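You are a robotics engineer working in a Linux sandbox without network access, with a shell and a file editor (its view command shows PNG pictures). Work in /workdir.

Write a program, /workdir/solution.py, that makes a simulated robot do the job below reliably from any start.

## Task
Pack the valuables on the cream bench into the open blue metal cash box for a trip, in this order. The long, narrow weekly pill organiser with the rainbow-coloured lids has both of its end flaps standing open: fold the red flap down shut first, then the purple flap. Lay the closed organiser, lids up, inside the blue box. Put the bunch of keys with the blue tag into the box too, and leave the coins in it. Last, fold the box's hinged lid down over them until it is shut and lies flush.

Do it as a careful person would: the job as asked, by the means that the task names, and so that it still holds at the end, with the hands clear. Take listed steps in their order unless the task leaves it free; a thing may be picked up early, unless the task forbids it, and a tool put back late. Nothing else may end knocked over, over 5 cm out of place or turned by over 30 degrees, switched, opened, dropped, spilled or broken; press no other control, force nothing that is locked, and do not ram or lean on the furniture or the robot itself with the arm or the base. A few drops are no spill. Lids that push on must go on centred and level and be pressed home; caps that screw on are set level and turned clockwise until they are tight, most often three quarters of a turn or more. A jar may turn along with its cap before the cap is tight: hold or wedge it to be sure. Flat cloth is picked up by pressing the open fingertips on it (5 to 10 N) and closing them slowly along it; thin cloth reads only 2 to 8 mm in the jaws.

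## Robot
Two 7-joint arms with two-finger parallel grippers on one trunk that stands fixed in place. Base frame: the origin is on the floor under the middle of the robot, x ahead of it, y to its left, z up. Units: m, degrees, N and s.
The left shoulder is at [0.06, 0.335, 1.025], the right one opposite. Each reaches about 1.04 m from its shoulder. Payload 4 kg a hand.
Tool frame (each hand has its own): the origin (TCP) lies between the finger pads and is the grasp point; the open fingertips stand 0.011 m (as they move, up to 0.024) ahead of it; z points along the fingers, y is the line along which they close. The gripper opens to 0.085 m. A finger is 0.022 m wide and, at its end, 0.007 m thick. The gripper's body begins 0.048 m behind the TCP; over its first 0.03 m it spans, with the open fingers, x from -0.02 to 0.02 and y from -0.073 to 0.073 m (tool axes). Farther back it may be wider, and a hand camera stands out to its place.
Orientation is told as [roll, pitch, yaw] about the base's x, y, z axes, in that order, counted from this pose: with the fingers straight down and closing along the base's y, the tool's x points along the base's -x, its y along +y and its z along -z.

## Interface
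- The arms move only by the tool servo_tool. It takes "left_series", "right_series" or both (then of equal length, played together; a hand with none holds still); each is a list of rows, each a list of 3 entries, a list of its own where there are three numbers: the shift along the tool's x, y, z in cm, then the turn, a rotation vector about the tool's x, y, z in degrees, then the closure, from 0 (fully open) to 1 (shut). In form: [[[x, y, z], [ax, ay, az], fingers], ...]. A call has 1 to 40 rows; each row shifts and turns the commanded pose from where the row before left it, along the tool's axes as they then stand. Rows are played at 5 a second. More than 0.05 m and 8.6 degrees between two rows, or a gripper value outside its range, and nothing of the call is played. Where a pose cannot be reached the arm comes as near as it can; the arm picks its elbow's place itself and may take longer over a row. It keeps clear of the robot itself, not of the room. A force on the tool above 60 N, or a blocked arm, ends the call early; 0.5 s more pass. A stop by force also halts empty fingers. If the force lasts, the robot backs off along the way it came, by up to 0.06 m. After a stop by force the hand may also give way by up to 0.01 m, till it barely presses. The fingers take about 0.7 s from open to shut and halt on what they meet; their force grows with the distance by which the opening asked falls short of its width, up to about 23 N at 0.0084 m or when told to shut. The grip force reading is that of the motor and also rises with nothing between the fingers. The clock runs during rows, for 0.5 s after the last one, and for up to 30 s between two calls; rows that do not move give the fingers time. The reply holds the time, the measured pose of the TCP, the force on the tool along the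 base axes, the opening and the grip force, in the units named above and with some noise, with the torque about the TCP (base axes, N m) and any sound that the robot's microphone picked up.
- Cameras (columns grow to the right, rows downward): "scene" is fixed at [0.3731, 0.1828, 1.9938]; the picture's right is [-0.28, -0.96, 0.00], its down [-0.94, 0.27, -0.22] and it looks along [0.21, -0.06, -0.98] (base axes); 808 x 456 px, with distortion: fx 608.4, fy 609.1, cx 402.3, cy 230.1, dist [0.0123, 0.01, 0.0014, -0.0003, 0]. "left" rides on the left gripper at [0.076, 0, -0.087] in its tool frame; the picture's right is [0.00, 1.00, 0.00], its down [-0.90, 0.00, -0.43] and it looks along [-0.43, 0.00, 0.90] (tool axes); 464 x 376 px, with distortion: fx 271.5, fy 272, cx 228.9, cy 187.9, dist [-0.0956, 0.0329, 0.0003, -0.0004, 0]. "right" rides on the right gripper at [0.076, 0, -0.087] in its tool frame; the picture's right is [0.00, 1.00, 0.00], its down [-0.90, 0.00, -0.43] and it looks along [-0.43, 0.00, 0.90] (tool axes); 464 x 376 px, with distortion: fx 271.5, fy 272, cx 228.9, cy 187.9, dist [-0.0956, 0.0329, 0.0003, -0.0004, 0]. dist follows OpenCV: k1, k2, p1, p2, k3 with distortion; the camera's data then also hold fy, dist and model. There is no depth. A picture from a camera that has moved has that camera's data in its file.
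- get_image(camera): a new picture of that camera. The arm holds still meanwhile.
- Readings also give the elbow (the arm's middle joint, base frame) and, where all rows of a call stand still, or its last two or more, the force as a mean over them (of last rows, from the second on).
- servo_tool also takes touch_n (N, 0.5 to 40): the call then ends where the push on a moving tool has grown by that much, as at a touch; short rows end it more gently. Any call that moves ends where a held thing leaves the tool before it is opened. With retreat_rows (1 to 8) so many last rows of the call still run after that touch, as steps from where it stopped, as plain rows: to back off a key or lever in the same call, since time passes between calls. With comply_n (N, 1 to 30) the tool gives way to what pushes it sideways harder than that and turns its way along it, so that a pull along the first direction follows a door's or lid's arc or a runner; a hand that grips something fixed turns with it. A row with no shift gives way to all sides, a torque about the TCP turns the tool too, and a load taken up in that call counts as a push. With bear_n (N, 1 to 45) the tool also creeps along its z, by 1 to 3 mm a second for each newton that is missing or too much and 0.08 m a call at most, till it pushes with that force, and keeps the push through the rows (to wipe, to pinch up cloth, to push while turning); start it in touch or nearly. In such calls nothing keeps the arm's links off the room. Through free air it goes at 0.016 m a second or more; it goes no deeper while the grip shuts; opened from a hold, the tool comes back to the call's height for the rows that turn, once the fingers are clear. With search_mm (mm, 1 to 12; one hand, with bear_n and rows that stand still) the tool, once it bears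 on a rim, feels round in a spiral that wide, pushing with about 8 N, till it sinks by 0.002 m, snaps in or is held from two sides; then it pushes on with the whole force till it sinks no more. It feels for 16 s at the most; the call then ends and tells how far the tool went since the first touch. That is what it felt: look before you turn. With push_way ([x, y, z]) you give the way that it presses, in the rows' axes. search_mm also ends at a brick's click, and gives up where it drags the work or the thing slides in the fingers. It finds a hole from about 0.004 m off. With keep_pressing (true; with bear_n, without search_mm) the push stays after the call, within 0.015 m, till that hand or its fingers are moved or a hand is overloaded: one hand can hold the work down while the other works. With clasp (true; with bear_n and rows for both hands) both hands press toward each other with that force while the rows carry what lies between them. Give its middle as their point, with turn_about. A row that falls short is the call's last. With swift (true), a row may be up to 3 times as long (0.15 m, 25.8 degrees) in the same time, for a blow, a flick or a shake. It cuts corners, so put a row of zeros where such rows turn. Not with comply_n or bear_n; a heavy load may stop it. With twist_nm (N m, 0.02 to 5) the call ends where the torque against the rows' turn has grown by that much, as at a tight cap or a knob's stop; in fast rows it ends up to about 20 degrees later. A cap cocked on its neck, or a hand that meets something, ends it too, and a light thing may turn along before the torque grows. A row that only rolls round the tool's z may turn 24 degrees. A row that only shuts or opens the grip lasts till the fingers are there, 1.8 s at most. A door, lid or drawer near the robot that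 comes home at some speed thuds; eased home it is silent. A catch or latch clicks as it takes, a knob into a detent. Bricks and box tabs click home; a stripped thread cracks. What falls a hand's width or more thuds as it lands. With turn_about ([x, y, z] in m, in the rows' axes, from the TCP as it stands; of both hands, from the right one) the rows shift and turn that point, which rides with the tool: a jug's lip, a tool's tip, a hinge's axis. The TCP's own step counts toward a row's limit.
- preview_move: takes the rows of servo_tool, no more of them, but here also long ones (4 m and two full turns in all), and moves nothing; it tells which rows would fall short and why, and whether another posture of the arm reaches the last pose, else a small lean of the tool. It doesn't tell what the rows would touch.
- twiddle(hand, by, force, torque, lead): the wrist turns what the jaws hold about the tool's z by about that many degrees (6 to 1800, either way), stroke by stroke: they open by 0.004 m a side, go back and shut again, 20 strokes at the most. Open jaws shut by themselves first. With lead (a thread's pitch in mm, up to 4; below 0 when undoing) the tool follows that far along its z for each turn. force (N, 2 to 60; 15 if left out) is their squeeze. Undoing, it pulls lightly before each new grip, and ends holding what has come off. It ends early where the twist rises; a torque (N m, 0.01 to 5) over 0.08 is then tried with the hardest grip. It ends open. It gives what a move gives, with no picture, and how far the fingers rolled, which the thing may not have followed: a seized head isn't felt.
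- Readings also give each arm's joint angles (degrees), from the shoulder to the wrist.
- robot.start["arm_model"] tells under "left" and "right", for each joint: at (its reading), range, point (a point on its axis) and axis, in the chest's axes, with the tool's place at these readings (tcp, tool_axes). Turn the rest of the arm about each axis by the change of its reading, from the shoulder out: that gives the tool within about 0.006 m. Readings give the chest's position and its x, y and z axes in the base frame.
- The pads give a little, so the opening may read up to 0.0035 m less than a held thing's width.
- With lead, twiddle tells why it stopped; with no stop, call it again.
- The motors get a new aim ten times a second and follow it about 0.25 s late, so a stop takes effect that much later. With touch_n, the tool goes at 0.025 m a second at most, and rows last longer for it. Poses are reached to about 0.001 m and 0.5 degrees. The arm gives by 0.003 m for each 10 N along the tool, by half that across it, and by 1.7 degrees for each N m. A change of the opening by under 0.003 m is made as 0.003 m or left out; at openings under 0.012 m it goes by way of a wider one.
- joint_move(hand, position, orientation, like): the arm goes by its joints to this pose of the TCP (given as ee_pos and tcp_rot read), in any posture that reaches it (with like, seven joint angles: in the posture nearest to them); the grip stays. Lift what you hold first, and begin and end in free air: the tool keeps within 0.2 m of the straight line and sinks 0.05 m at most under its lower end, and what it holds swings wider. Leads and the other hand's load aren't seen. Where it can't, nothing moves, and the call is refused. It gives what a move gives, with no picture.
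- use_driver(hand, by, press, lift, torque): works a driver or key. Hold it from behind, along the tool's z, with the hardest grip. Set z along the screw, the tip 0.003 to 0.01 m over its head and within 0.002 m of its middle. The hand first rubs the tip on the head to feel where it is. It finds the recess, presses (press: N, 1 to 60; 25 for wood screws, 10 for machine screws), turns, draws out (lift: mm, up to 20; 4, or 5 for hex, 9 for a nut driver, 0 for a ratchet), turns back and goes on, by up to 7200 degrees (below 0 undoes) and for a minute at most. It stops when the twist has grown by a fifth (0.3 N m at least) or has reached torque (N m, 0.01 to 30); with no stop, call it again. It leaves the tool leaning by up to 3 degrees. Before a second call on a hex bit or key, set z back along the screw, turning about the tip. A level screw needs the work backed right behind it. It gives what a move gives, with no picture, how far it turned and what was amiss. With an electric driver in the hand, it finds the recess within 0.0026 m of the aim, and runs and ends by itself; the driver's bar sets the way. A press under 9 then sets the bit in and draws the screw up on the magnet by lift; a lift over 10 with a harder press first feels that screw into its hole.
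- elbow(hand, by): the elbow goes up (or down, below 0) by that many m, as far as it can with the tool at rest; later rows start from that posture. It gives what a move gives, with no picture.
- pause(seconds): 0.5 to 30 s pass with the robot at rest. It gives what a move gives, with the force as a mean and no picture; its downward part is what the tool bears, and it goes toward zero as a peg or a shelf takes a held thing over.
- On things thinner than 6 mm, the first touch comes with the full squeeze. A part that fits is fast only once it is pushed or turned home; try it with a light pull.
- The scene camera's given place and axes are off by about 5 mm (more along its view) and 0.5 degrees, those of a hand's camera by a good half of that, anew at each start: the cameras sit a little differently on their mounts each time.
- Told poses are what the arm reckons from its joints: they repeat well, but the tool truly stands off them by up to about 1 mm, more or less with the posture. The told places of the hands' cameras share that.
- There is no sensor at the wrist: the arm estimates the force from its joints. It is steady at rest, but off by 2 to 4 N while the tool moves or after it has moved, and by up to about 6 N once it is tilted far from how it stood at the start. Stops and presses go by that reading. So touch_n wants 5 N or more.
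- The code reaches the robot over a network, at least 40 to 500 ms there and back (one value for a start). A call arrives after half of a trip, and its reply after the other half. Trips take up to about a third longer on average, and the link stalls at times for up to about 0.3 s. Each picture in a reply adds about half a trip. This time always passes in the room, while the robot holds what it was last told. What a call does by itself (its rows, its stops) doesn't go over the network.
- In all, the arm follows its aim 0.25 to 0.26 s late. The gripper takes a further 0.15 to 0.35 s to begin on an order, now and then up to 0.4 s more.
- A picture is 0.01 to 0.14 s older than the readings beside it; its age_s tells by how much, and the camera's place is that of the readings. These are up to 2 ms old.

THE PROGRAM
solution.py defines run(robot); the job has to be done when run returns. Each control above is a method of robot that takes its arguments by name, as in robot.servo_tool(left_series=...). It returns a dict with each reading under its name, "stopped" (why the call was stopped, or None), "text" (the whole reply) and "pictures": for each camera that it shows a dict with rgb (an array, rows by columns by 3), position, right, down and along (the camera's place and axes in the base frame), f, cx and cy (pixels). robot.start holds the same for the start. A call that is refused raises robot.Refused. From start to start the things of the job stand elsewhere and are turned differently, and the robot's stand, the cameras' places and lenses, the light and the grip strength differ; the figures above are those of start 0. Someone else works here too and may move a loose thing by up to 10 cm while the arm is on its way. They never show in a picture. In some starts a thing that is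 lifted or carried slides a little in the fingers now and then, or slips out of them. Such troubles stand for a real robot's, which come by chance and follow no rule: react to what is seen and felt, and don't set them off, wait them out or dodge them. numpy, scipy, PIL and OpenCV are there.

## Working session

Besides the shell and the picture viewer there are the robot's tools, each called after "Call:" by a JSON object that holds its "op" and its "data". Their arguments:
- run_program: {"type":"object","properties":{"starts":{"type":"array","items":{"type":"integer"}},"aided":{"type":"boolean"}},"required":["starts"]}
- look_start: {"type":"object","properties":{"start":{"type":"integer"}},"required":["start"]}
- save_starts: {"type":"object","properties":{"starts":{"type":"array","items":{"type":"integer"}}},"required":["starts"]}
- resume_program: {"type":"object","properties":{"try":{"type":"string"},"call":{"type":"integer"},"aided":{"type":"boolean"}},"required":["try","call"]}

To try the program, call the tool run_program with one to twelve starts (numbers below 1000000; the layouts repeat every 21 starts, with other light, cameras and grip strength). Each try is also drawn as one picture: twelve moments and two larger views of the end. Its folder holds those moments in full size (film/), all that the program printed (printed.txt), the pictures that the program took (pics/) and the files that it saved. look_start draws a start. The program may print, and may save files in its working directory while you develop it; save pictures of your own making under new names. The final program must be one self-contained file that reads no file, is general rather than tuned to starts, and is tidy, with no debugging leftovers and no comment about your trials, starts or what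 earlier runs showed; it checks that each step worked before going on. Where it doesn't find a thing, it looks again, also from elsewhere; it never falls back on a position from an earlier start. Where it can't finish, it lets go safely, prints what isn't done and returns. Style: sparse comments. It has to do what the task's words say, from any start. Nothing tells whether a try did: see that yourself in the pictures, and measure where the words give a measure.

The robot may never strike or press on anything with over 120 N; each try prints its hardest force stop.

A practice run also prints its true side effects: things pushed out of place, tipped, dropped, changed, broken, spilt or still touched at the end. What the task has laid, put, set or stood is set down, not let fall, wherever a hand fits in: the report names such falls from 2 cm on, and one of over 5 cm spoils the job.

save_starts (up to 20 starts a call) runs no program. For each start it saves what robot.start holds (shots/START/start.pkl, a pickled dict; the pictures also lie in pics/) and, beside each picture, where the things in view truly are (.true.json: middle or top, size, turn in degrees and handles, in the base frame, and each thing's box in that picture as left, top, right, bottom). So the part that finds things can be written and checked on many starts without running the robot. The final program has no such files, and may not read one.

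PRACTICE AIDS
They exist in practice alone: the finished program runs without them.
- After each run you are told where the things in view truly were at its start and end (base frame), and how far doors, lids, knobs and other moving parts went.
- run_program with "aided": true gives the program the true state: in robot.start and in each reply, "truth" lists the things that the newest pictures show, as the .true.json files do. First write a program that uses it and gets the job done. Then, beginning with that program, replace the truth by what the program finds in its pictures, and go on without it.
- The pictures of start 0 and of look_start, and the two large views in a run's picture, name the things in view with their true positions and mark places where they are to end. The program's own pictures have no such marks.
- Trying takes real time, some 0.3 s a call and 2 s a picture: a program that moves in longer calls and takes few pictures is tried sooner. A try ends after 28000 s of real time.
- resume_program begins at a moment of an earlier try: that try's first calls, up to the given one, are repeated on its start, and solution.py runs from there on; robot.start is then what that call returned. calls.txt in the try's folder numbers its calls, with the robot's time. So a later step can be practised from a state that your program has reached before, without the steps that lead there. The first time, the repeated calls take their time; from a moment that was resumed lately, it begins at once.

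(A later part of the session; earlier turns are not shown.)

```bash
cd /workdir; cat > tab.py <<'E'
import json,pickle,numpy as np
for s in range(21):
    t=json.load(open(f'shots/{s}/pics/000_scene.true.json'))['things']
    d=pickle.load(open(f'shots/{s}/start.pkl','rb'))
    print('==',s,'L',d['left_ee_pos'],d['left_tcp_rot'],'R',d['right_ee_pos'],d['right_tcp_rot'],'cam',d['pictures']['scene']['position'],round(d['pictures']['scene']['f']),d['pictures']['scene']['rgb'].shape, d['chest position'])
    for x in t:
        print('   ',x['name'][:12],{k:v for k,v in x.items() if k not in('name','box','moves','shut_open','tilt')})
E
python3 tab.py
```

```text
== 0 L [0.4055, 0.2167, 1.1649] [0.0, 0.0, 0.1] R [0.3693, -0.0721, 1.1751] [0.0, 0.0, 0.0] cam [0.3731 0.1828 1.9938] 608 (456, 808, 3) [0.0001, 0.0001, 1.0249]
    monday lid o {'centre': [0.666, 0.511, 0.858], 'handles': [[0.671, 0.516, 0.878]], 'axis': [-0.72, 0.7, 0.0], 'pivot': [0.661, 0.506, 0.835], 'now': 110.0}
    sunday lid o {'centre': [0.794, 0.387, 0.858], 'handles': [[0.799, 0.392, 0.878]], 'axis': [-0.72, 0.7, 0.0], 'pivot': [0.789, 0.382, 0.835], 'now': 110.0}
    weekly pill  {'centre': [0.711, 0.43, 0.821], 'size': [0.21, 0.04, 0.022], 'yaw': -44.0, 'foot_top_z': [0.81, 0.832]}
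    cash box {'top': [0.659, -0.256, 0.814], 'size': [0.229, 0.147], 'yaw': -91.0}
    bunch of key {'centre': [0.651, -0.506, 0.813], 'size': [0.07, 0.064, 0.007], 'yaw': -156.0, 'foot_top_z': [0.81, 0.817]}
    cash box lid {'centre': [0.789, -0.259, 0.944], 'handles': [[0.795, -0.259, 1.03]], 'axis': [0.02, 1.0, 0.0], 'pivot': [0.745, -0.258, 0.864], 'now': 105.0}
== 1 L [0.2705, 0.6083, 1.1413] [0.0, -0.1, 0.0] R [0.3692, -0.0681, 1.1406] [0.0, 0.0, 0.1] cam [ 5.9080e-01 -1.8000e-03  2.0514e+00] 608 (456, 808, 3) [0.0001, 0.0001, 1.025]
    monday lid o {'centre': [0.71, 0.348, 0.858], 'handles': [[0.712, 0.341, 0.878]], 'axis': [0.97, 0.22, 0.0], 'pivot': [0.708, 0.354, 0.835], 'now': 110.0}
    sunday lid o {'centre': [0.536, 0.308, 0.858], 'handles': [[0.538, 0.301, 0.878]], 'axis': [0.97, 0.22, 0.0], 'pivot': [0.535, 0.315, 0.835], 'now': 110.0}
    weekly pill  {'centre': [0.617, 0.354, 0.821], 'size': [0.21, 0.04, 0.022], 'yaw': -167.0, 'foot_top_z': [0.81, 0.832]}
    cash box {'top': [0.606, -0.145, 0.814], 'size': [0.229, 0.147], 'yaw': 99.0}
    bunch of key {'centre': [0.565, -0.437, 0.813], 'size': [0.07, 0.064, 0.007], 'yaw': -50.0, 'foot_top_z': [0.81, 0.817]}
    cash box lid {'centre': [0.478, -0.166, 0.944], 'handles': [[0.471, -0.167, 1.03]], 'axis': [0.16, -0.99, 0.0], 'pivot': [0.521, -0.159, 0.864], 'now': 105.0}
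    coin {'centre': [0.586, -0.118, 0.815], 'size': [0.024, 0.024, 0.002], 'yaw': 9.0, 'foot_top_z': [0.814, 0.816]}
    coin {'centre': [0.591, -0.148, 0.815], 'size': [0.024, 0.024, 0.002], 'yaw': 9.0, 'foot_top_z': [0.814, 0.816]}
    cash box {'centre': [0.606, -0.145, 0.836], 'size': [0.25, 0.168, 0.053], 'yaw': 99.0, 'foot_top_z': [0.81, 0.863]}
    coin {'centre': [0.616, -0.113, 0.815], 'size': [0.024, 0.024, 0.002], 'yaw': 9.0, 'foot_top_z': [0.814, 0.816]}
    coin {'centre': [0.596, -0.177, 0.815], 'size': [0.024, 0.024, 0.002], 'yaw': 9.0, 'foot_top_z': [0.814, 0.816]}
    coin {'centre': [0.621, -0.143, 0.815], 'size': [0.024, 0.024, 0.002], 'yaw': 9.0, 'foot_top_z': [0.814, 0.816]}
    coin {'centre': [0.626, -0.172, 0.815], 'size': [0.024, 0.024, 0.002], 'yaw': 9.0, 'foot_top_z': [0.814, 0.816]}
== 2 L [0.3222, 0.3277, 1.2344] [-0.1, 0.0, -0.1] R [0.4593, 0.0196, 1.1412] [0.0, 0.0, 0.0] cam [ 0.6176 -0.0494  1.9714] 398 (456, 808, 3) [0.0001, -0.0002, 1.0247]
    monday lid o {'centre': [0.729, 0.432, 0.858], 'handles': [[0.725, 0.426, 0.878]], 'axis': [0.84, -0.55, 0.0], 'pivot': [0.733, 0.437, 0.835], 'now': 110.0}
    sunday lid o {'centre': [0.58, 0.529, 0.858], 'handles': [[0.576, 0.523, 0.878]], 'axis': [0.84, -0.55, 0.0], 'pivot': [0.584, 0.535, 0.835], 'now': 110.0}
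    weekly pill  {'centre': [0.669, 0.503, 0.821], 'size': [0.21, 0.04, 0.022], 'yaw': 147.0, 'foot_top_z': [0.81, 0.832]}
    cash box {'top': [0.641, 0.023, 0.814], 'size': [0.229, 0.147], 'yaw': 8.0}
    bunch of key {'centre': [0.669, -0.273, 0.813], 'size': [0.07, 0.064, 0.007], 'yaw': 155.0, 'foot_top_z': [0.81, 0.817]}
    cash box lid {'centre': [0.623, 0.152, 0.944], 'handles': [[0.622, 0.158, 1.03]], 'axis': [-0.99, -0.14, 0.0], 'pivot': [0.629, 0.108, 0.864], 'now': 105.0}
    coin {'centre': [0.609, 0.033, 0.815], 'size': [0.024, 0.024, 0.002], 'yaw': -82.0, 'foot_top_z': [0.814, 0.816]}
    coin {'centre': [0.613, 0.004, 0.815], 'size': [0.024, 0.024, 0.002], 'yaw': -82.0, 'foot_top_z': [0.814, 0.816]}
    cash box {'centre': [0.641, 0.023, 0.836], 'size': [0.25, 0.168, 0.053], 'yaw': 8.0, 'foot_top_z': [0.81, 0.863]}
    coin {'centre': [0.639, 0.038, 0.815], 'size': [0.024, 0.024, 0.002], 'yaw': -82.0, 'foot_top_z': [0.814, 0.816]}
    coin {'centre': [0.643, 0.008, 0.815], 'size': [0.024, 0.024, 0.002], 'yaw': -82.0, 'foot_top_z': [0.814, 0.816]}
    coin {'centre': [0.669, 0.042, 0.815], 'size': [0.024, 0.024, 0.002], 'yaw': -82.0, 'foot_top_z': [0.814, 0.816]}
    coin {'centre': [0.673, 0.012, 0.815], 'size': [0.024, 0.024, 0.002], 'yaw': -82.0, 'foot_top_z': [0.814, 0.816]}
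    pestle {'centre': [0.82, 0.01, 0.89], 'size': [0.04, 0.04, 0.16], 'yaw': -90.0, 'foot_top_z': [0.81, 0.97]}
== 3 L [0.3402, 0.3093, 1.23] [-0.1, -0.1, -0.2] R [0.372, -0.0554, 1.141] [0.1, 0.0, 0.0] cam [0.6713 0.4197 1.923 ] 456 (456, 808, 3) [0.0001, -0.0001, 1.0248]
    monday lid o {'centre': [0.81, 0.467, 0.858], 'handles': [[0.814, 0.461, 0.878]], 'axis': [0.78, 0.62, 0.0], 'pivot': [0.805, 0.473, 0.835], 'now': 110.0}
    sunday lid o {'centre': [0.67, 0.357, 0.858], 'handles': [[0.674, 0.351, 0.878]], 'axis': [0.78, 0.62, 0.0], 'pivot': [0.666, 0.362, 0.835], 'now': 110.0}
    weekly pill  {'centre': [0.723, 0.433, 0.821], 'size': [0.21, 0.04, 0.022], 'yaw': -142.0, 'foot_top_z': [0.81, 0.832]}
    cash box {'top': [0.717, -0.05, 0.814], 'size': [0.229, 0.147], 'yaw': -89.0}
    bunch of key {'centre': [0.714, -0.382, 0.813], 'size': [0.07, 0.064, 0.007], 'yaw': -84.0, 'foot_top_z': [0.81, 0.817]}
    cash box lid {'centre': [0.847, -0.047, 0.944], 'handles': [[0.853, -0.047, 1.03]], 'axis': [-0.02, 1.0, 0.0], 'pivot': [0.803, -0.048, 0.864], 'now': 105.0}
== 4 L [0.3624, 0.4052, 1.1769] [0.0, 0.0, -0.1] R [0.5402, -0.0614, 1.141] [0.1, 0.0, -0.1] cam [0.5087 0.1803 2.0572] 594 (456, 808, 3) [0.0001, -0.0001, 1.0248]
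    monday lid o {'centre': [0.715, 0.529, 0.858], 'handles': [[0.718, 0.523, 0.878]], 'axis': [0.93, 0.35, 0.0], 'pivot': [0.713, 0.536, 0.835], 'now': 110.0}
    sunday lid o {'centre': [0.548, 0.466, 0.858], 'handles': [[0.551, 0.459, 0.878]], 'axis': [0.93, 0.35, 0.0], 'pivot': [0.546, 0.473, 0.835], 'now': 110.0}
    weekly pill  {'centre': [0.622, 0.523, 0.821], 'size': [0.21, 0.04, 0.022], 'yaw': -159.0, 'foot_top_z': [0.81, 0.832]}
    cash box {'top': [0.626, 0.007, 0.814], 'size': [0.229, 0.147], 'yaw': 103.0}
    bunch of key {'centre': [0.737, -0.461, 0.813], 'size': [0.07, 0.064, 0.007], 'yaw': -106.0, 'foot_top_z': [0.81, 0.817]}
    cash box lid {'centre': [0.499, -0.022, 0.944], 'handles': [[0.493, -0.023, 1.03]], 'axis': [0.22, -0.98, 0.0], 'pivot': [0.542, -0.012, 0.864], 'now': 105.0}
    cash box {'centre': [0.626, 0.007, 0.836], 'size': [0.25, 0.168, 0.053], 'yaw': 103.0, 'foot_top_z': [0.81, 0.863]}
    coin {'centre': [0.618, -0.026, 0.815], 'size': [0.024, 0.024, 0.002], 'yaw': 13.0, 'foot_top_z': [0.814, 0.816]}
    coin {'centre': [0.611, 0.004, 0.815], 'size': [0.024, 0.024, 0.002], 'yaw': 13.0, 'foot_top_z': [0.814, 0.816]}
    coin {'centre': [0.605, 0.033, 0.815], 'size': [0.024, 0.024, 0.002], 'yaw': 13.0, 'foot_top_z': [0.814, 0.816]}
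    coin {'centre': [0.647, -0.019, 0.815], 'size': [0.024, 0.024, 0.002], 'yaw': 13.0, 'foot_top_z': [0.814, 0.816]}
    coin {'centre': [0.641, 0.01, 0.815], 'size': [0.024, 0.024, 0.002], 'yaw': 13.0, 'foot_top_z': [0.814, 0.816]}
    coin {'centre': [0.634, 0.039, 0.815], 'size': [0.024, 0.024, 0.002], 'yaw': 13.0, 'foot_top_z': [0.814, 0.816]}
    pestle {'centre': [0.82, 0.01, 0.89], 'size': [0.04, 0.04, 0.16], 'yaw': -90.0, 'foot_top_z': [0.81, 0.97]}
    saturday lid {'centre': [0.565, 0.506, 0.834], 'handles': [[0.558, 0.525, 0.834]], 'axis': [0.93, 0.35, 0.0], 'pivot': [0.574, 0.483, 0.835], 'now': -0.0}
    chilli {'centre': [0.801, -0.08, 0.815], 'size': [0.062, 0.01, 0.01], 'yaw': -80.0, 'foot_top_z': [0.81, 0.819]}
== 5 L [0.3855, 0.2509, 1.1902] [0.0, 0.0, 0.0] R [0.3631, -0.0993, 1.1709] [0.0, 0.0, 0.0] cam [ 0.5595 -0.1554  1.8429] 442 (456, 808, 3) [-0.0, 0.0, 1.0246]
    monday lid o {'centre': [0.581, 0.325, 0.858], 'handles': [[0.587, 0.33, 0.878]], 'axis': [-0.6, 0.8, 0.0], 'pivot': [0.576, 0.321, 0.835], 'now': 110.0}
    sunday lid o {'centre': [0.688, 0.182, 0.858], 'handles': [[0.694, 0.187, 0.878]], 'axis': [-0.6, 0.8, 0.0], 'pivot': [0.682, 0.178, 0.835], 'now': 110.0}
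    weekly pill  {'centre': [0.613, 0.238, 0.821], 'size': [0.21, 0.04, 0.022], 'yaw': -53.0, 'foot_top_z': [0.81, 0.832]}
    cash box {'top': [0.62, -0.113, 0.814], 'size': [0.229, 0.147], 'yaw': -91.0}
    bunch of key {'centre': [0.602, -0.298, 0.813], 'size': [0.07, 0.064, 0.007], 'yaw': -29.0, 'foot_top_z': [0.81, 0.817]}
    cash box lid {'centre': [0.75, -0.116, 0.944], 'handles': [[0.757, -0.116, 1.03]], 'axis': [0.02, 1.0, 0.0], 'pivot': [0.706, -0.115, 0.864], 'now': 105.0}
    tuesday lid  {'centre': [0.574, 0.283, 0.834], 'handles': [[0.558, 0.271, 0.834]], 'axis': [-0.6, 0.8, 0.0], 'pivot': [0.594, 0.297, 0.835], 'now': -0.0}
    wednesday li {'centre': [0.592, 0.259, 0.834], 'handles': [[0.575, 0.247, 0.834]], 'axis': [-0.6, 0.8, 0.0], 'pivot': [0.611, 0.274, 0.835], 'now': -0.0}
    thursday lid {'centre': [0.61, 0.235, 0.834], 'handles': [[0.593, 0.223, 0.834]], 'axis': [-0.6, 0.8, 0.0], 'pivot': [0.629, 0.25, 0.835], 'now': -0.0}
    coin {'centre': [0.605, -0.113, 0.815], 'size': [0.024, 0.024, 0.002], 'yaw': 179.0, 'foot_top_z': [0.814, 0.816]}
    coin {'centre': [0.606, -0.083, 0.815], 'size': [0.024, 0.024, 0.002], 'yaw': 179.0, 'foot_top_z': [0.814, 0.816]}
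    coin {'centre': [0.604, -0.143, 0.815], 'size': [0.024, 0.024, 0.002], 'yaw': 179.0, 'foot_top_z': [0.814, 0.816]}
    cash box {'centre': [0.62, -0.113, 0.836], 'size': [0.25, 0.168, 0.053], 'yaw': -91.0, 'foot_top_z': [0.81, 0.863]}
    friday lid o {'centre': [0.628, 0.212, 0.834], 'handles': [[0.611, 0.199, 0.834]], 'axis': [-0.6, 0.8, 0.0], 'pivot': [0.647, 0.226, 0.835], 'now': -0.0}
    saturday lid {'centre': [0.645, 0.188, 0.834], 'handles': [[0.628, 0.175, 0.834]], 'axis': [-0.6, 0.8, 0.0], 'pivot': [0.665, 0.202, 0.835], 'now': -0.0}
    coin {'centre': [0.635, -0.113, 0.815], 'size': [0.024, 0.024, 0.002], 'yaw': 179.0, 'foot_top_z': [0.814, 0.816]}
== 6 L [0.3609, 0.2857, 1.1408] [0.0, 0.0, 0.0] R [0.3707, -0.0627, 1.1412] [0.0, 0.0, 0.0] cam [ 0.6085 -0.0394  2.0546] 337 (456, 808, 3) [0.0, -0.0001, 1.0247]
    monday lid o {'centre': [0.618, 0.366, 0.858], 'handles': [[0.611, 0.367, 0.878]], 'axis': [-0.18, -0.98, 0.0], 'pivot': [0.625, 0.365, 0.835], 'now': 110.0}
    sunday lid o {'centre': [0.65, 0.541, 0.858], 'handles': [[0.642, 0.543, 0.878]], 'axis': [-0.18, -0.98, 0.0], 'pivot': [0.656, 0.54, 0.835], 'now': 110.0}
    weekly pill  {'centre': [0.66, 0.449, 0.821], 'size': [0.21, 0.04, 0.022], 'yaw': 80.0, 'foot_top_z': [0.81, 0.832]}
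    cash box {'top': [0.634, 0.027, 0.814], 'size': [0.229, 0.147], 'yaw': -63.0}
    bunch of key {'centre': [0.693, -0.483, 0.813], 'size': [0.07, 0.064, 0.007], 'yaw': -150.0, 'foot_top_z': [0.81, 0.817]}
    cash box lid {'centre': [0.75, 0.085, 0.944], 'handles': [[0.756, 0.088, 1.03]], 'axis': [-0.45, 0.89, 0.0], 'pivot': [0.711, 0.065, 0.864], 'now': 105.0}
    coin {'centre': [0.607, 0.047, 0.815], 'size': [0.024, 0.024, 0.002], 'yaw': -153.0, 'foot_top_z': [0.814, 0.816]}
    coin {'centre': [0.621, 0.02, 0.815], 'size': [0.024, 0.024, 0.002], 'yaw': -153.0, 'foot_top_z': [0.814, 0.816]}
    cash box {'centre': [0.634, 0.027, 0.836], 'size': [0.25, 0.168, 0.053], 'yaw': -63.0, 'foot_top_z': [0.81, 0.863]}
    coin {'centre': [0.634, -0.007, 0.815], 'size': [0.024, 0.024, 0.002], 'yaw': -153.0, 'foot_top_z': [0.814, 0.816]}
    coin {'centre': [0.634, 0.06, 0.815], 'size': [0.024, 0.024, 0.002], 'yaw': -153.0, 'foot_top_z': [0.814, 0.816]}
    tuesday lid  {'centre': [0.653, 0.39, 0.834], 'handles': [[0.674, 0.386, 0.834]], 'axis': [-0.18, -0.98, 0.0], 'pivot': [0.63, 0.394, 0.835], 'now': -0.0}
    coin {'centre': [0.647, 0.034, 0.815], 'size': [0.024, 0.024, 0.002], 'yaw': -153.0, 'foot_top_z': [0.814, 0.816]}
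    coin {'centre': [0.661, 0.007, 0.815], 'size': [0.024, 0.024, 0.002], 'yaw': -153.0, 'foot_top_z': [0.814, 0.816]}
    wednesday li {'centre': [0.659, 0.419, 0.834], 'handles': [[0.679, 0.415, 0.834]], 'axis': [-0.18, -0.98, 0.0], 'pivot': [0.635, 0.423, 0.835], 'now': -0.0}
== 7 L [0.3143, 0.3359, 1.207] [0.0, 0.0, 0.1] R [0.458, -0.0416, 1.1413] [0.0, -0.1, 0.0] cam [0.7632 0.0187 1.9761] 396 (456, 808, 3) [0.0002, 0.0001, 1.025]
    monday lid o {'centre': [0.574, 0.403, 0.858], 'handles': [[0.567, 0.405, 0.878]], 'axis': [-0.36, -0.93, 0.0], 'pivot': [0.58, 0.4, 0.835], 'now': 110.0}
    sunday lid o {'centre': [0.638, 0.569, 0.858], 'handles': [[0.631, 0.571, 0.878]], 'axis': [-0.36, -0.93, 0.0], 'pivot': [0.645, 0.566, 0.835], 'now': 110.0}
    weekly pill  {'centre': [0.631, 0.476, 0.821], 'size': [0.21, 0.04, 0.022], 'yaw': 69.0, 'foot_top_z': [0.81, 0.832]}
    cash box {'top': [0.656, 0.025, 0.814], 'size': [0.229, 0.147], 'yaw': 82.0}
    bunch of key {'centre': [0.697, -0.315, 0.813], 'size': [0.07, 0.064, 0.007], 'yaw': 63.0, 'foot_top_z': [0.81, 0.817]}
    cash box lid {'centre': [0.527, 0.042, 0.944], 'handles': [[0.521, 0.043, 1.03]], 'axis': [-0.13, -0.99, 0.0], 'pivot': [0.571, 0.036, 0.864], 'now': 105.0}
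    coin {'centre': [0.637, -0.003, 0.815], 'size': [0.024, 0.024, 0.002], 'yaw': -8.0, 'foot_top_z': [0.814, 0.816]}
    cash box {'centre': [0.656, 0.025, 0.836], 'size': [0.25, 0.168, 0.053], 'yaw': 82.0, 'foot_top_z': [0.81, 0.863]}
    coin {'centre': [0.641, 0.027, 0.815], 'size': [0.024, 0.024, 0.002], 'yaw': -8.0, 'foot_top_z': [0.814, 0.816]}
    coin {'centre': [0.645, 0.057, 0.815], 'size': [0.024, 0.024, 0.002], 'yaw': -8.0, 'foot_top_z': [0.814, 0.816]}
    coin {'centre': [0.667, -0.007, 0.815], 'size': [0.024, 0.024, 0.002], 'yaw': -8.0, 'foot_top_z': [0.814, 0.816]}
    coin {'centre': [0.671, 0.023, 0.815], 'size': [0.024, 0.024, 0.002], 'yaw': -8.0, 'foot_top_z': [0.814, 0.816]}
    coin {'centre': [0.675, 0.053, 0.815], 'size': [0.024, 0.024, 0.002], 'yaw': -8.0, 'foot_top_z': [0.814, 0.816]}
== 8 L [0.3079, 0.2161, 1.211] [0.0, 0.0, -0.1] R [0.3555, -0.1219, 1.1613] [0.0, 0.0, 0.0] cam [ 0.7881 -0.1078  1.8641] 386 (456, 808, 3) [-0.0002, 0.0, 1.025]
    monday lid o {'centre': [0.754, 0.317, 0.858], 'handles': [[0.761, 0.317, 0.878]], 'axis': [-0.03, 1.0, 0.0], 'pivot': [0.747, 0.317, 0.835], 'now': 110.0}
    sunday lid o {'centre': [0.76, 0.139, 0.858], 'handles': [[0.767, 0.139, 0.878]], 'axis': [-0.03, 1.0, 0.0], 'pivot': [0.753, 0.138, 0.835], 'now': 110.0}
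    weekly pill  {'centre': [0.73, 0.227, 0.821], 'size': [0.21, 0.04, 0.022], 'yaw': -88.0, 'foot_top_z': [0.81, 0.832]}
    cash box {'top': [0.627, -0.042, 0.814], 'size': [0.229, 0.147], 'yaw': 104.0}
    bunch of key {'centre': [0.709, -0.308, 0.813], 'size': [0.07, 0.064, 0.007], 'yaw': 16.0, 'foot_top_z': [0.81, 0.817]}
    cash box lid {'centre': [0.501, -0.073, 0.944], 'handles': [[0.494, -0.074, 1.03]], 'axis': [0.24, -0.97, 0.0], 'pivot': [0.543, -0.062, 0.864], 'now': 105.0}
< truncated lines 115-190 >
..., 0.821], 'size': [0.21, 0.04, 0.022], 'yaw': -139.0, 'foot_top_z': [0.81, 0.832]}
    cash box {'top': [0.614, -0.118, 0.814], 'size': [0.229, 0.147], 'yaw': -84.0}
    bunch of key {'centre': [0.672, -0.536, 0.813], 'size': [0.07, 0.064, 0.007], 'yaw': 107.0, 'foot_top_z': [0.81, 0.817]}
    cash box lid {'centre': [0.743, -0.105, 0.944], 'handles': [[0.75, -0.105, 1.03]], 'axis': [-0.1, 1.0, 0.0], 'pivot': [0.7, -0.11, 0.864], 'now': 105.0}
    saturday lid {'centre': [0.626, 0.124, 0.834], 'handles': [[0.612, 0.14, 0.834]], 'axis': [0.75, 0.66, 0.0], 'pivot': [0.641, 0.106, 0.835], 'now': -0.0}
    friday lid o {'centre': [0.648, 0.143, 0.834], 'handles': [[0.634, 0.159, 0.834]], 'axis': [0.75, 0.66, 0.0], 'pivot': [0.664, 0.125, 0.835], 'now': -0.0}
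    coin {'centre': [0.602, -0.149, 0.815], 'size': [0.024, 0.024, 0.002], 'yaw': -174.0, 'foot_top_z': [0.814, 0.816]}
    thursday lid {'centre': [0.67, 0.163, 0.834], 'handles': [[0.657, 0.179, 0.834]], 'axis': [0.75, 0.66, 0.0], 'pivot': [0.686, 0.145, 0.835], 'now': -0.0}
    coin {'centre': [0.599, -0.12, 0.815], 'size': [0.024, 0.024, 0.002], 'yaw': -174.0, 'foot_top_z': [0.814, 0.816]}
    cash box {'centre': [0.614, -0.118, 0.836], 'size': [0.25, 0.168, 0.053], 'yaw': -84.0, 'foot_top_z': [0.81, 0.863]}
    coin {'centre': [0.596, -0.09, 0.815], 'size': [0.024, 0.024, 0.002], 'yaw': -174.0, 'foot_top_z': [0.814, 0.816]}
    wednesday li {'centre': [0.693, 0.182, 0.834], 'handles': [[0.679, 0.198, 0.834]], 'axis': [0.75, 0.66, 0.0], 'pivot': [0.709, 0.164, 0.835], 'now': -0.0}
    coin {'centre': [0.632, -0.147, 0.815], 'size': [0.024, 0.024, 0.002], 'yaw': -174.0, 'foot_top_z': [0.814, 0.816]}
    coin {'centre': [0.629, -0.117, 0.815], 'size': [0.024, 0.024, 0.002], 'yaw': -174.0, 'foot_top_z': [0.814, 0.816]}
== 15 L [0.3007, 0.2258, 1.2548] [0.0, 0.0, -0.1] R [0.4584, -0.0263, 1.1409] [0.1, 0.1, 0.0] cam [ 0.5987 -0.2095  1.8632] 439 (456, 808, 3) [-0.0001, -0.0001, 1.0248]
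    monday lid o {'centre': [0.504, 0.308, 0.858], 'handles': [[0.499, 0.313, 0.878]], 'axis': [-0.69, -0.72, 0.0], 'pivot': [0.509, 0.304, 0.835], 'now': 110.0}
    sunday lid o {'centre': [0.628, 0.437, 0.858], 'handles': [[0.622, 0.442, 0.878]], 'axis': [-0.69, -0.72, 0.0], 'pivot': [0.633, 0.432, 0.835], 'now': 110.0}
    weekly pill  {'centre': [0.585, 0.354, 0.821], 'size': [0.21, 0.04, 0.022], 'yaw': 46.0, 'foot_top_z': [0.81, 0.832]}
    cash box {'top': [0.634, -0.023, 0.814], 'size': [0.229, 0.147], 'yaw': -15.0}
    bunch of key {'centre': [0.574, -0.234, 0.813], 'size': [0.07, 0.064, 0.007], 'yaw': 56.0, 'foot_top_z': [0.81, 0.817]}
    cash box lid {'centre': [0.668, 0.102, 0.944], 'handles': [[0.669, 0.109, 1.03]], 'axis': [-0.97, 0.26, 0.0], 'pivot': [0.656, 0.06, 0.864], 'now': 105.0}
    coin {'centre': [0.601, -0.03, 0.815], 'size': [0.024, 0.024, 0.002], 'yaw': -105.0, 'foot_top_z': [0.814, 0.816]}
    coin {'centre': [0.609, -0.001, 0.815], 'size': [0.024, 0.024, 0.002], 'yaw': -105.0, 'foot_top_z': [0.814, 0.816]}
    cash box {'centre': [0.634, -0.023, 0.836], 'size': [0.25, 0.168, 0.053], 'yaw': -15.0, 'foot_top_z': [0.81, 0.863]}
    coin {'centre': [0.63, -0.038, 0.815], 'size': [0.024, 0.024, 0.002], 'yaw': -105.0, 'foot_top_z': [0.814, 0.816]}
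    coin {'centre': [0.638, -0.009, 0.815], 'size': [0.024, 0.024, 0.002], 'yaw': -105.0, 'foot_top_z': [0.814, 0.816]}
    coin {'centre': [0.659, -0.045, 0.815], 'size': [0.024, 0.024, 0.002], 'yaw': -105.0, 'foot_top_z': [0.814, 0.816]}
    coin {'centre': [0.667, -0.016, 0.815], 'size': [0.024, 0.024, 0.002], 'yaw': -105.0, 'foot_top_z': [0.814, 0.816]}
    pestle {'centre': [0.82, 0.01, 0.89], 'size': [0.04, 0.04, 0.16], 'yaw': -90.0, 'foot_top_z': [0.81, 0.97]}
== 16 L [0.3541, 0.2933, 1.2056] [0.0, -0.1, 0.0] R [0.4597, -0.0081, 1.1412] [0.0, 0.0, 0.0] cam [ 0.651  -0.0866  1.9646] 396 (456, 808, 3) [0.0001, 0.0, 1.0246]
    monday lid o {'centre': [0.646, 0.28, 0.858], 'handles': [[0.64, 0.276, 0.878]], 'axis': [0.58, -0.81, 0.0], 'pivot': [0.652, 0.284, 0.835], 'now': 110.0}
    sunday lid o {'centre': [0.542, 0.425, 0.858], 'handles': [[0.537, 0.421, 0.878]], 'axis': [0.58, -0.81, 0.0], 'pivot': [0.548, 0.429, 0.835], 'now': 110.0}
    weekly pill  {'centre': [0.616, 0.368, 0.821], 'size': [0.21, 0.04, 0.022], 'yaw': 126.0, 'foot_top_z': [0.81, 0.832]}
    cash box {'top': [0.633, 0.024, 0.814], 'size': [0.229, 0.147], 'yaw': 0.0}
    bunch of key {'centre': [0.749, -0.327, 0.813], 'size': [0.07, 0.064, 0.007], 'yaw': -117.0, 'foot_top_z': [0.81, 0.817]}
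    cash box lid {'centre': [0.634, 0.154, 0.944], 'handles': [[0.634, 0.16, 1.03]], 'axis': [-1.0, 0.01, 0.0], 'pivot': [0.633, 0.11, 0.864], 'now': 105.0}
    coin {'centre': [0.603, 0.009, 0.815], 'size': [0.024, 0.024, 0.002], 'yaw': -90.0, 'foot_top_z': [0.814, 0.816]}
    coin {'centre': [0.603, 0.039, 0.815], 'size': [0.024, 0.024, 0.002], 'yaw': -90.0, 'foot_top_z': [0.814, 0.816]}
    cash box {'centre': [0.633, 0.024, 0.836], 'size': [0.25, 0.168, 0.053], 'yaw': 0.0, 'foot_top_z': [0.81, 0.863]}
    coin {'centre': [0.633, 0.009, 0.815], 'size': [0.024, 0.024, 0.002], 'yaw': -90.0, 'foot_top_z': [0.814, 0.816]}
    coin {'centre': [0.633, 0.039, 0.815], 'size': [0.024, 0.024, 0.002], 'yaw': -90.0, 'foot_top_z': [0.814, 0.816]}
    coin {'centre': [0.663, 0.009, 0.815], 'size': [0.024, 0.024, 0.002], 'yaw': -90.0, 'foot_top_z': [0.814, 0.816]}
    coin {'centre': [0.663, 0.039, 0.815], 'size': [0.024, 0.024, 0.002], 'yaw': -90.0, 'foot_top_z': [0.814, 0.816]}
    pestle {'centre': [0.82, 0.01, 0.89], 'size': [0.04, 0.04, 0.16], 'yaw': -90.0, 'foot_top_z': [0.81, 0.97]}
== 17 L [0.3507, 0.2987, 1.17] [0.3, -0.1, -0.1] R [0.3722, -0.0569, 1.1414] [0.1, -0.1, 0.0] cam [0.6026 0.1419 1.9218] 608 (456, 808, 3) [0.0, 0.0, 1.0248]
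    monday lid o {'centre': [0.525, 0.412, 0.858], 'handles': [[0.523, 0.419, 0.878]], 'axis': [-0.98, -0.18, 0.0], 'pivot': [0.526, 0.405, 0.835], 'now': 110.0}
    sunday lid o {'centre': [0.7, 0.444, 0.858], 'handles': [[0.699, 0.451, 0.878]], 'axis': [-0.98, -0.18, 0.0], 'pivot': [0.701, 0.438, 0.835], 'now': 110.0}
    weekly pill  {'centre': [0.617, 0.402, 0.821], 'size': [0.21, 0.04, 0.022], 'yaw': 10.0, 'foot_top_z': [0.81, 0.832]}
    cash box {'top': [0.65, 0.028, 0.814], 'size': [0.229, 0.147], 'yaw': 77.0}
    bunch of key {'centre': [0.714, -0.248, 0.813], 'size': [0.07, 0.064, 0.007], 'yaw': -73.0, 'foot_top_z': [0.81, 0.817]}
    cash box lid {'centre': [0.523, 0.056, 0.944], 'handles': [[0.517, 0.058, 1.03]], 'axis': [-0.22, -0.98, 0.0], 'pivot': [0.566, 0.047, 0.864], 'now': 105.0}
    tuesday lid  {'centre': [0.559, 0.387, 0.834], 'handles': [[0.563, 0.367, 0.834]], 'axis': [-0.98, -0.18, 0.0], 'pivot': [0.555, 0.411, 0.835], 'now': -0.0}
    coin {'centre': [0.629, 0.002, 0.815], 'size': [0.024, 0.024, 0.002], 'yaw': -13.0, 'foot_top_z': [0.814, 0.816]}
    wednesday li {'centre': [0.589, 0.393, 0.834], 'handles': [[0.592, 0.372, 0.834]], 'axis': [-0.98, -0.18, 0.0], 'pivot': [0.584, 0.416, 0.835], 'now': -0.0}
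    coin {'centre': [0.635, 0.031, 0.815], 'size': [0.024, 0.024, 0.002], 'yaw': -13.0, 'foot_top_z': [0.814, 0.816]}
    cash box {'centre': [0.65, 0.028, 0.836], 'size': [0.25, 0.168, 0.053], 'yaw': 77.0, 'foot_top_z': [0.81, 0.863]}
    coin {'centre': [0.658, -0.005, 0.815], 'size': [0.024, 0.024, 0.002], 'yaw': -13.0, 'foot_top_z': [0.814, 0.816]}
    coin {'centre': [0.642, 0.06, 0.815], 'size': [0.024, 0.024, 0.002], 'yaw': -13.0, 'foot_top_z': [0.814, 0.816]}
    thursday lid {'centre': [0.618, 0.398, 0.834], 'handles': [[0.622, 0.377, 0.834]], 'axis': [-0.98, -0.18, 0.0], 'pivot': [0.613, 0.422, 0.835], 'now': -0.0}
    coin {'centre': [0.665, 0.025, 0.815], 'size': [0.024, 0.024, 0.002], 'yaw': -13.0, 'foot_top_z': [0.814, 0.816]}
== 18 L [0.4369, 0.4098, 1.141] [0.0, 0.0, 0.0] R [0.3715, -0.0591, 1.1412] [0.0, 0.0, 0.0] cam [0.7351 0.045  1.8683] 523 (456, 808, 3) [0.0, -0.0001, 1.0247]
    monday lid o {'centre': [0.604, 0.454, 0.858], 'handles': [[0.609, 0.459, 0.878]], 'axis': [-0.75, 0.66, 0.0], 'pivot': [0.599, 0.449, 0.835], 'now': 110.0}
    sunday lid o {'centre': [0.738, 0.336, 0.858], 'handles': [[0.742, 0.341, 0.878]], 'axis': [-0.75, 0.66, 0.0], 'pivot': [0.733, 0.331, 0.835], 'now': 110.0}
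    weekly pill  {'centre': [0.653, 0.375, 0.821], 'size': [0.21, 0.04, 0.022], 'yaw': -41.0, 'foot_top_z': [0.81, 0.832]}
    cash box {'top': [0.631, -0.018, 0.814], 'size': [0.229, 0.147], 'yaw': 118.0}
    bunch of key {'centre': [0.612, -0.262, 0.813], 'size': [0.07, 0.064, 0.007], 'yaw': -70.0, 'foot_top_z': [0.81, 0.817]}
    cash box lid {'centre': [0.517, -0.08, 0.944], 'handles': [[0.511, -0.083, 1.03]], 'axis': [0.48, -0.88, 0.0], 'pivot': [0.555, -0.059, 0.864], 'now': 105.0}
    tuesday lid  {'centre': [0.606, 0.411, 0.834], 'handles': [[0.592, 0.395, 0.834]], 'axis': [-0.75, 0.66, 0.0], 'pivot': [0.622, 0.429, 0.835], 'now': -0.0}
    wednesday li {'centre': [0.628, 0.392, 0.834], 'handles': [[0.614, 0.376, 0.834]], 'axis': [-0.75, 0.66, 0.0], 'pivot': [0.644, 0.41, 0.835], 'now': -0.0}
    thursday lid {'centre': [0.65, 0.372, 0.834], 'handles': [[0.637, 0.356, 0.834]], 'axis': [-0.75, 0.66, 0.0], 'pivot': [0.666, 0.39, 0.835], 'now': -0.0}
    friday lid o {'centre': [0.673, 0.352, 0.834], 'handles': [[0.659, 0.336, 0.834]], 'axis': [-0.75, 0.66, 0.0], 'pivot': [0.689, 0.37, 0.835], 'now': -0.0}
    coin {'centre': [0.604, 0.001, 0.815], 'size': [0.024, 0.024, 0.002], 'yaw': 28.0, 'foot_top_z': [0.814, 0.816]}
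    saturday lid {'centre': [0.695, 0.333, 0.834], 'handles': [[0.681, 0.317, 0.834]], 'axis': [-0.75, 0.66, 0.0], 'pivot': [0.711, 0.351, 0.835], 'now': -0.0}
    coin {'centre': [0.618, -0.025, 0.815], 'size': [0.024, 0.024, 0.002], 'yaw': 28.0, 'foot_top_z': [0.814, 0.816]}
    cash box {'centre': [0.631, -0.018, 0.836], 'size': [0.25, 0.168, 0.053], 'yaw': 118.0, 'foot_top_z': [0.81, 0.863]}
    coin {'centre': [0.632, -0.052, 0.815], 'size': [0.024, 0.024, 0.002], 'yaw': 28.0, 'foot_top_z': [0.814, 0.816]}
    coin {'centre': [0.63, 0.015, 0.815], 'size': [0.024, 0.024, 0.002], 'yaw': 28.0, 'foot_top_z': [0.814, 0.816]}
== 19 L [0.4001, 0.2264, 1.1408] [0.0, 0.0, 0.0] R [0.3698, -0.0693, 1.1413] [0.1, -0.1, 0.0] cam [ 0.3405 -0.3049  1.9686] 560 (456, 808, 3) [0.0, 0.0002, 1.0248]
    monday lid o {'centre': [0.689, 0.263, 0.858], 'handles': [[0.687, 0.256, 0.878]], 'axis': [0.99, -0.16, 0.0], 'pivot': [0.69, 0.27, 0.835], 'now': 110.0}
    sunday lid o {'centre': [0.513, 0.292, 0.858], 'handles': [[0.512, 0.285, 0.878]], 'axis': [0.99, -0.16, 0.0], 'pivot': [0.514, 0.299, 0.835], 'now': 110.0}
    weekly pill  {'centre': [0.605, 0.304, 0.821], 'size': [0.21, 0.04, 0.022], 'yaw': 171.0, 'foot_top_z': [0.81, 0.832]}
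    cash box {'top': [0.618, -0.116, 0.814], 'size': [0.229, 0.147], 'yaw': -112.0}
    bunch of key {'centre': [0.727, -0.519, 0.813], 'size': [0.07, 0.064, 0.007], 'yaw': 34.0, 'foot_top_z': [0.81, 0.817]}
    cash box lid {'centre': [0.739, -0.165, 0.944], 'handles': [[0.745, -0.167, 1.03]], 'axis': [0.37, 0.93, 0.0], 'pivot': [0.698, -0.148, 0.864], 'now': 105.0}
    saturday lid {'centre': [0.547, 0.318, 0.834], 'handles': [[0.551, 0.338, 0.834]], 'axis': [0.99, -0.16, 0.0], 'pivot': [0.543, 0.294, 0.835], 'now': -0.0}
    friday lid o {'centre': [0.576, 0.313, 0.834], 'handles': [[0.58, 0.333, 0.834]], 'axis': [0.99, -0.16, 0.0], 'pivot': [0.572, 0.289, 0.835], 'now': -0.0}
    thursday lid {'centre': [0.606, 0.308, 0.834], 'handles': [[0.609, 0.329, 0.834]], 'axis': [0.99, -0.16, 0.0], 'pivot': [0.602, 0.284, 0.835], 'now': -0.0}
    wednesday li {'centre': [0.635, 0.303, 0.834], 'handles': [[0.638, 0.324, 0.834]], 'axis': [0.99, -0.16, 0.0], 'pivot': [0.631, 0.279, 0.835], 'now': -0.0}
    coin {'centre': [0.593, -0.138, 0.815], 'size': [0.024, 0.024, 0.002], 'yaw': 158.0, 'foot_top_z': [0.814, 0.816]}
    coin {'centre': [0.604, -0.111, 0.815], 'size': [0.024, 0.024, 0.002], 'yaw': 158.0, 'foot_top_z': [0.814, 0.816]}
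    cash box {'centre': [0.618, -0.116, 0.836], 'size': [0.25, 0.168, 0.053], 'yaw': -112.0, 'foot_top_z': [0.81, 0.863]}
    coin {'centre': [0.615, -0.083, 0.815], 'size': [0.024, 0.024, 0.002], 'yaw': 158.0, 'foot_top_z': [0.814, 0.816]}
    tuesday lid  {'centre': [0.664, 0.298, 0.834], 'handles': [[0.668, 0.319, 0.834]], 'axis': [0.99, -0.16, 0.0], 'pivot': [0.66, 0.274, 0.835], 'now': -0.0}
    coin {'centre': [0.621, -0.15, 0.815], 'size': [0.024, 0.024, 0.002], 'yaw': 158.0, 'foot_top_z': [0.814, 0.816]}
== 20 L [0.3967, 0.2326, 1.1408] [0.1, 0.0, 0.0] R [0.3644, -0.0917, 1.141] [0.0, 0.0, 0.0] cam [ 0.8569 -0.028   2.2561] 608 (456, 808, 3) [0.0, -0.0001, 1.0247]
    monday lid o {'centre': [0.661, 0.123, 0.858], 'handles': [[0.656, 0.118, 0.878]], 'axis': [0.67, -0.75, 0.0], 'pivot': [0.666, 0.127, 0.835], 'now': 110.0}
    sunday lid o {'centre': [0.543, 0.256, 0.858], 'handles': [[0.537, 0.251, 0.878]], 'axis': [0.67, -0.75, 0.0], 'pivot': [0.548, 0.26, 0.835], 'now': 110.0}
    weekly pill  {'centre': [0.622, 0.207, 0.821], 'size': [0.21, 0.04, 0.022], 'yaw': 132.0, 'foot_top_z': [0.81, 0.832]}
    cash box {'top': [0.635, -0.062, 0.814], 'size': [0.229, 0.147], 'yaw': 6.0}
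    bunch of key {'centre': [0.656, -0.535, 0.813], 'size': [0.07, 0.064, 0.007], 'yaw': -9.0, 'foot_top_z': [0.81, 0.817]}
    cash box lid {'centre': [0.623, 0.067, 0.944], 'handles': [[0.622, 0.074, 1.03]], 'axis': [-1.0, -0.1, 0.0], 'pivot': [0.627, 0.024, 0.864], 'now': 105.0}
    saturday lid {'centre': [0.585, 0.254, 0.834], 'handles': [[0.601, 0.268, 0.834]], 'axis': [0.67, -0.75, 0.0], 'pivot': [0.568, 0.238, 0.835], 'now': -0.0}
    friday lid o {'centre': [0.605, 0.232, 0.834], 'handles': [[0.621, 0.246, 0.834]], 'axis': [0.67, -0.75, 0.0], 'pivot': [0.587, 0.216, 0.835], 'now': -0.0}
    thursday lid {'centre': [0.625, 0.21, 0.834], 'handles': [[0.641, 0.224, 0.834]], 'axis': [0.67, -0.75, 0.0], 'pivot': [0.607, 0.194, 0.835], 'now': -0.0}
    wednesday li {'centre': [0.645, 0.187, 0.834], 'handles': [[0.66, 0.201, 0.834]], 'axis': [0.67, -0.75, 0.0], 'pivot': [0.627, 0.172, 0.835], 'now': -0.0}
    coin {'centre': [0.607, -0.08, 0.815], 'size': [0.024, 0.024, 0.002], 'yaw': -84.0, 'foot_top_z': [0.814, 0.816]}
    coin {'centre': [0.604, -0.05, 0.815], 'size': [0.024, 0.024, 0.002], 'yaw': -84.0, 'foot_top_z': [0.814, 0.816]}
    tuesday lid  {'centre': [0.665, 0.165, 0.834], 'handles': [[0.68, 0.179, 0.834]], 'axis': [0.67, -0.75, 0.0], 'pivot': [0.647, 0.149, 0.835], 'now': -0.0}
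    cash box {'centre': [0.635, -0.062, 0.836], 'size': [0.25, 0.168, 0.053], 'yaw': 6.0, 'foot_top_z': [0.81, 0.863]}
    coin {'centre': [0.636, -0.077, 0.815], 'size': [0.024, 0.024, 0.002], 'yaw': -84.0, 'foot_top_z': [0.814, 0.816]}
    coin {'centre': [0.634, -0.047, 0.815], 'size': [0.024, 0.024, 0.002], 'yaw': -84.0, 'foot_top_z': [0.814, 0.816]}
```

```bash
cd /workdir; mkdir -p v; python3 -c "
import pickle,numpy as np,cv2
ims=[]
for s in range(21):
    d=pickle.load(open(f'shots/{s}/start.pkl','rb'))
    im=d['pictures']['scene']['rgb'][:,:,::-1].copy()
    im=cv2.resize(im,(808,456))
    cv2.putText(im,str(s),(10,440),0,1,(0,0,255),2)
    ims.append(im)
ims+= [np.zeros_like(ims[0])]*3
for k in range(4):
    g=ims[k*6:k*6+6]
    cv2.imwrite(f'v/m{k}.png',np.vstack([np.hstack(g[i:i+2]) for i in (0,2,4)]))
"
```

```text
(no output)
```

View /workdir/v/m0.png

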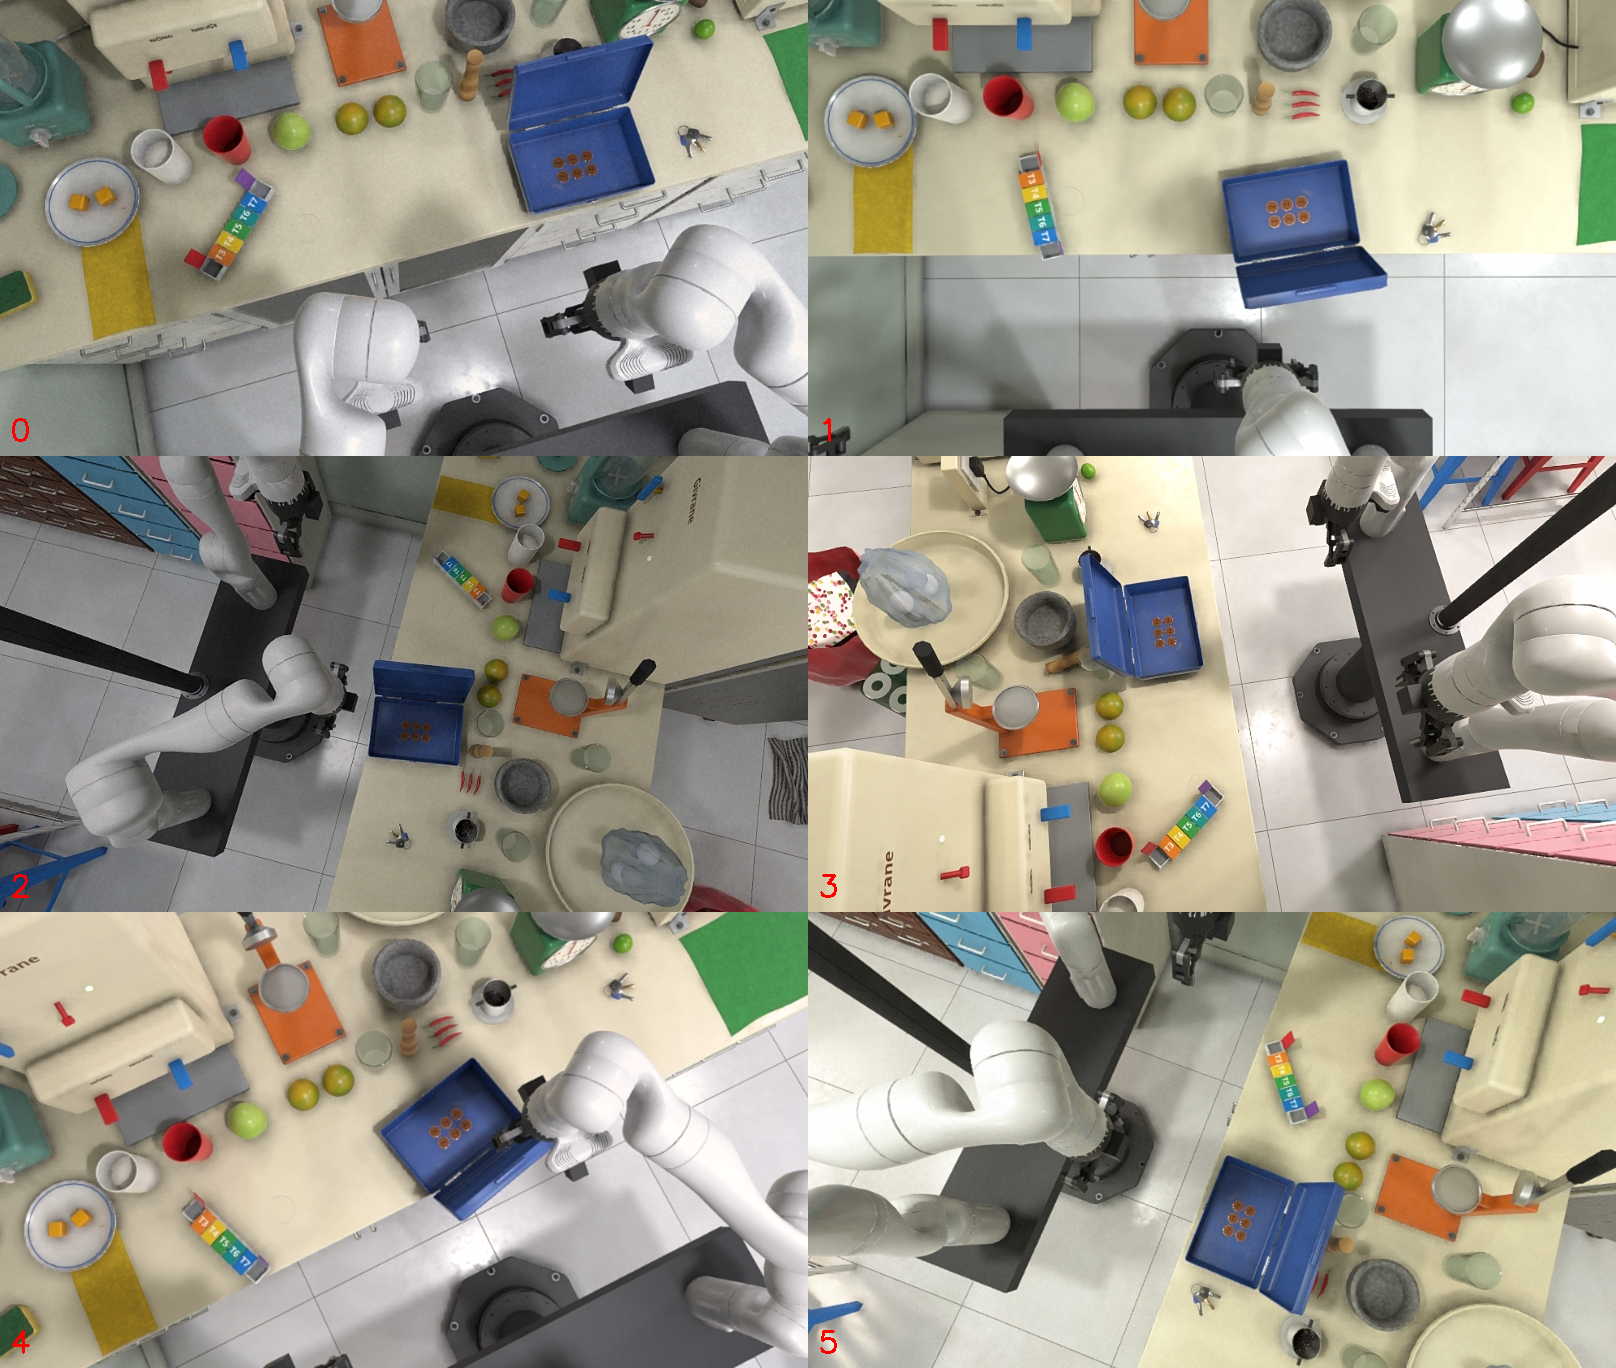

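```bash
cd /workdir; cat > tab.py <<'E'
import json,pickle,numpy as np
for s in range(21):
    t=json.load(open(f'shots/{s}/pics/000_scene.true.json'))['things']
    T={}
    for x in t: T.setdefault(x['name'],x)
    p=T['weekly pill box'];b=T['cash box'];k=T['bunch of keys']
    print(s,'pill',p['centre'][:2],p['yaw'],'box',b.get('top',b.get('centre'))[:2],b['yaw'],'keys',k['centre'][:2],k['yaw'], T['cash box lid']['now'],T['monday lid of the pill box']['now'])
E
python3 tab.py
```

```text
0 pill [0.711, 0.43] -44.0 box [0.659, -0.256] -91.0 keys [0.651, -0.506] -156.0 105.0 110.0
1 pill [0.617, 0.354] -167.0 box [0.606, -0.145] 99.0 keys [0.565, -0.437] -50.0 105.0 110.0
2 pill [0.669, 0.503] 147.0 box [0.641, 0.023] 8.0 keys [0.669, -0.273] 155.0 105.0 110.0
3 pill [0.723, 0.433] -142.0 box [0.717, -0.05] -89.0 keys [0.714, -0.382] -84.0 105.0 110.0
4 pill [0.622, 0.523] -159.0 box [0.626, 0.007] 103.0 keys [0.737, -0.461] -106.0 105.0 110.0
5 pill [0.613, 0.238] -53.0 box [0.62, -0.113] -91.0 keys [0.602, -0.298] -29.0 105.0 110.0
6 pill [0.66, 0.449] 80.0 box [0.634, 0.027] -63.0 keys [0.693, -0.483] -150.0 105.0 110.0
7 pill [0.631, 0.476] 69.0 box [0.656, 0.025] 82.0 keys [0.697, -0.315] 63.0 105.0 110.0
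8 pill [0.73, 0.227] -88.0 box [0.627, -0.042] 104.0 keys [0.709, -0.308] 16.0 105.0 110.0
9 pill [0.692, 0.41] 76.0 box [0.631, -0.075] -58.0 keys [0.6, -0.484] -13.0 105.0 110.0
10 pill [0.685, 0.39] -90.0 box [0.667, -0.05] -89.0 keys [0.567, -0.229] -6.0 105.0 110.0
11 pill [0.558, 0.231] 96.0 box [0.624, -0.067] -46.0 keys [0.605, -0.578] 89.0 105.0 110.0
12 pill [0.675, 0.159] -32.0 box [0.654, -0.113] -95.0 keys [0.656, -0.427] -152.0 105.0 110.0
13 pill [0.615, 0.235] -48.0 box [0.631, -0.064] -98.0 keys [0.656, -0.422] 41.0 105.0 110.0
14 pill [0.673, 0.16] -139.0 box [0.614, -0.118] -84.0 keys [0.672, -0.536] 107.0 105.0 110.0
15 pill [0.585, 0.354] 46.0 box [0.634, -0.023] -15.0 keys [0.574, -0.234] 56.0 105.0 110.0
16 pill [0.616, 0.368] 126.0 box [0.633, 0.024] 0.0 keys [0.749, -0.327] -117.0 105.0 110.0
17 pill [0.617, 0.402] 10.0 box [0.65, 0.028] 77.0 keys [0.714, -0.248] -73.0 105.0 110.0
18 pill [0.653, 0.375] -41.0 box [0.631, -0.018] 118.0 keys [0.612, -0.262] -70.0 105.0 110.0
19 pill [0.605, 0.304] 171.0 box [0.618, -0.116] -112.0 keys [0.727, -0.519] 34.0 105.0 110.0
20 pill [0.622, 0.207] 132.0 box [0.635, -0.062] 6.0 keys [0.656, -0.535] -9.0 105.0 110.0
```

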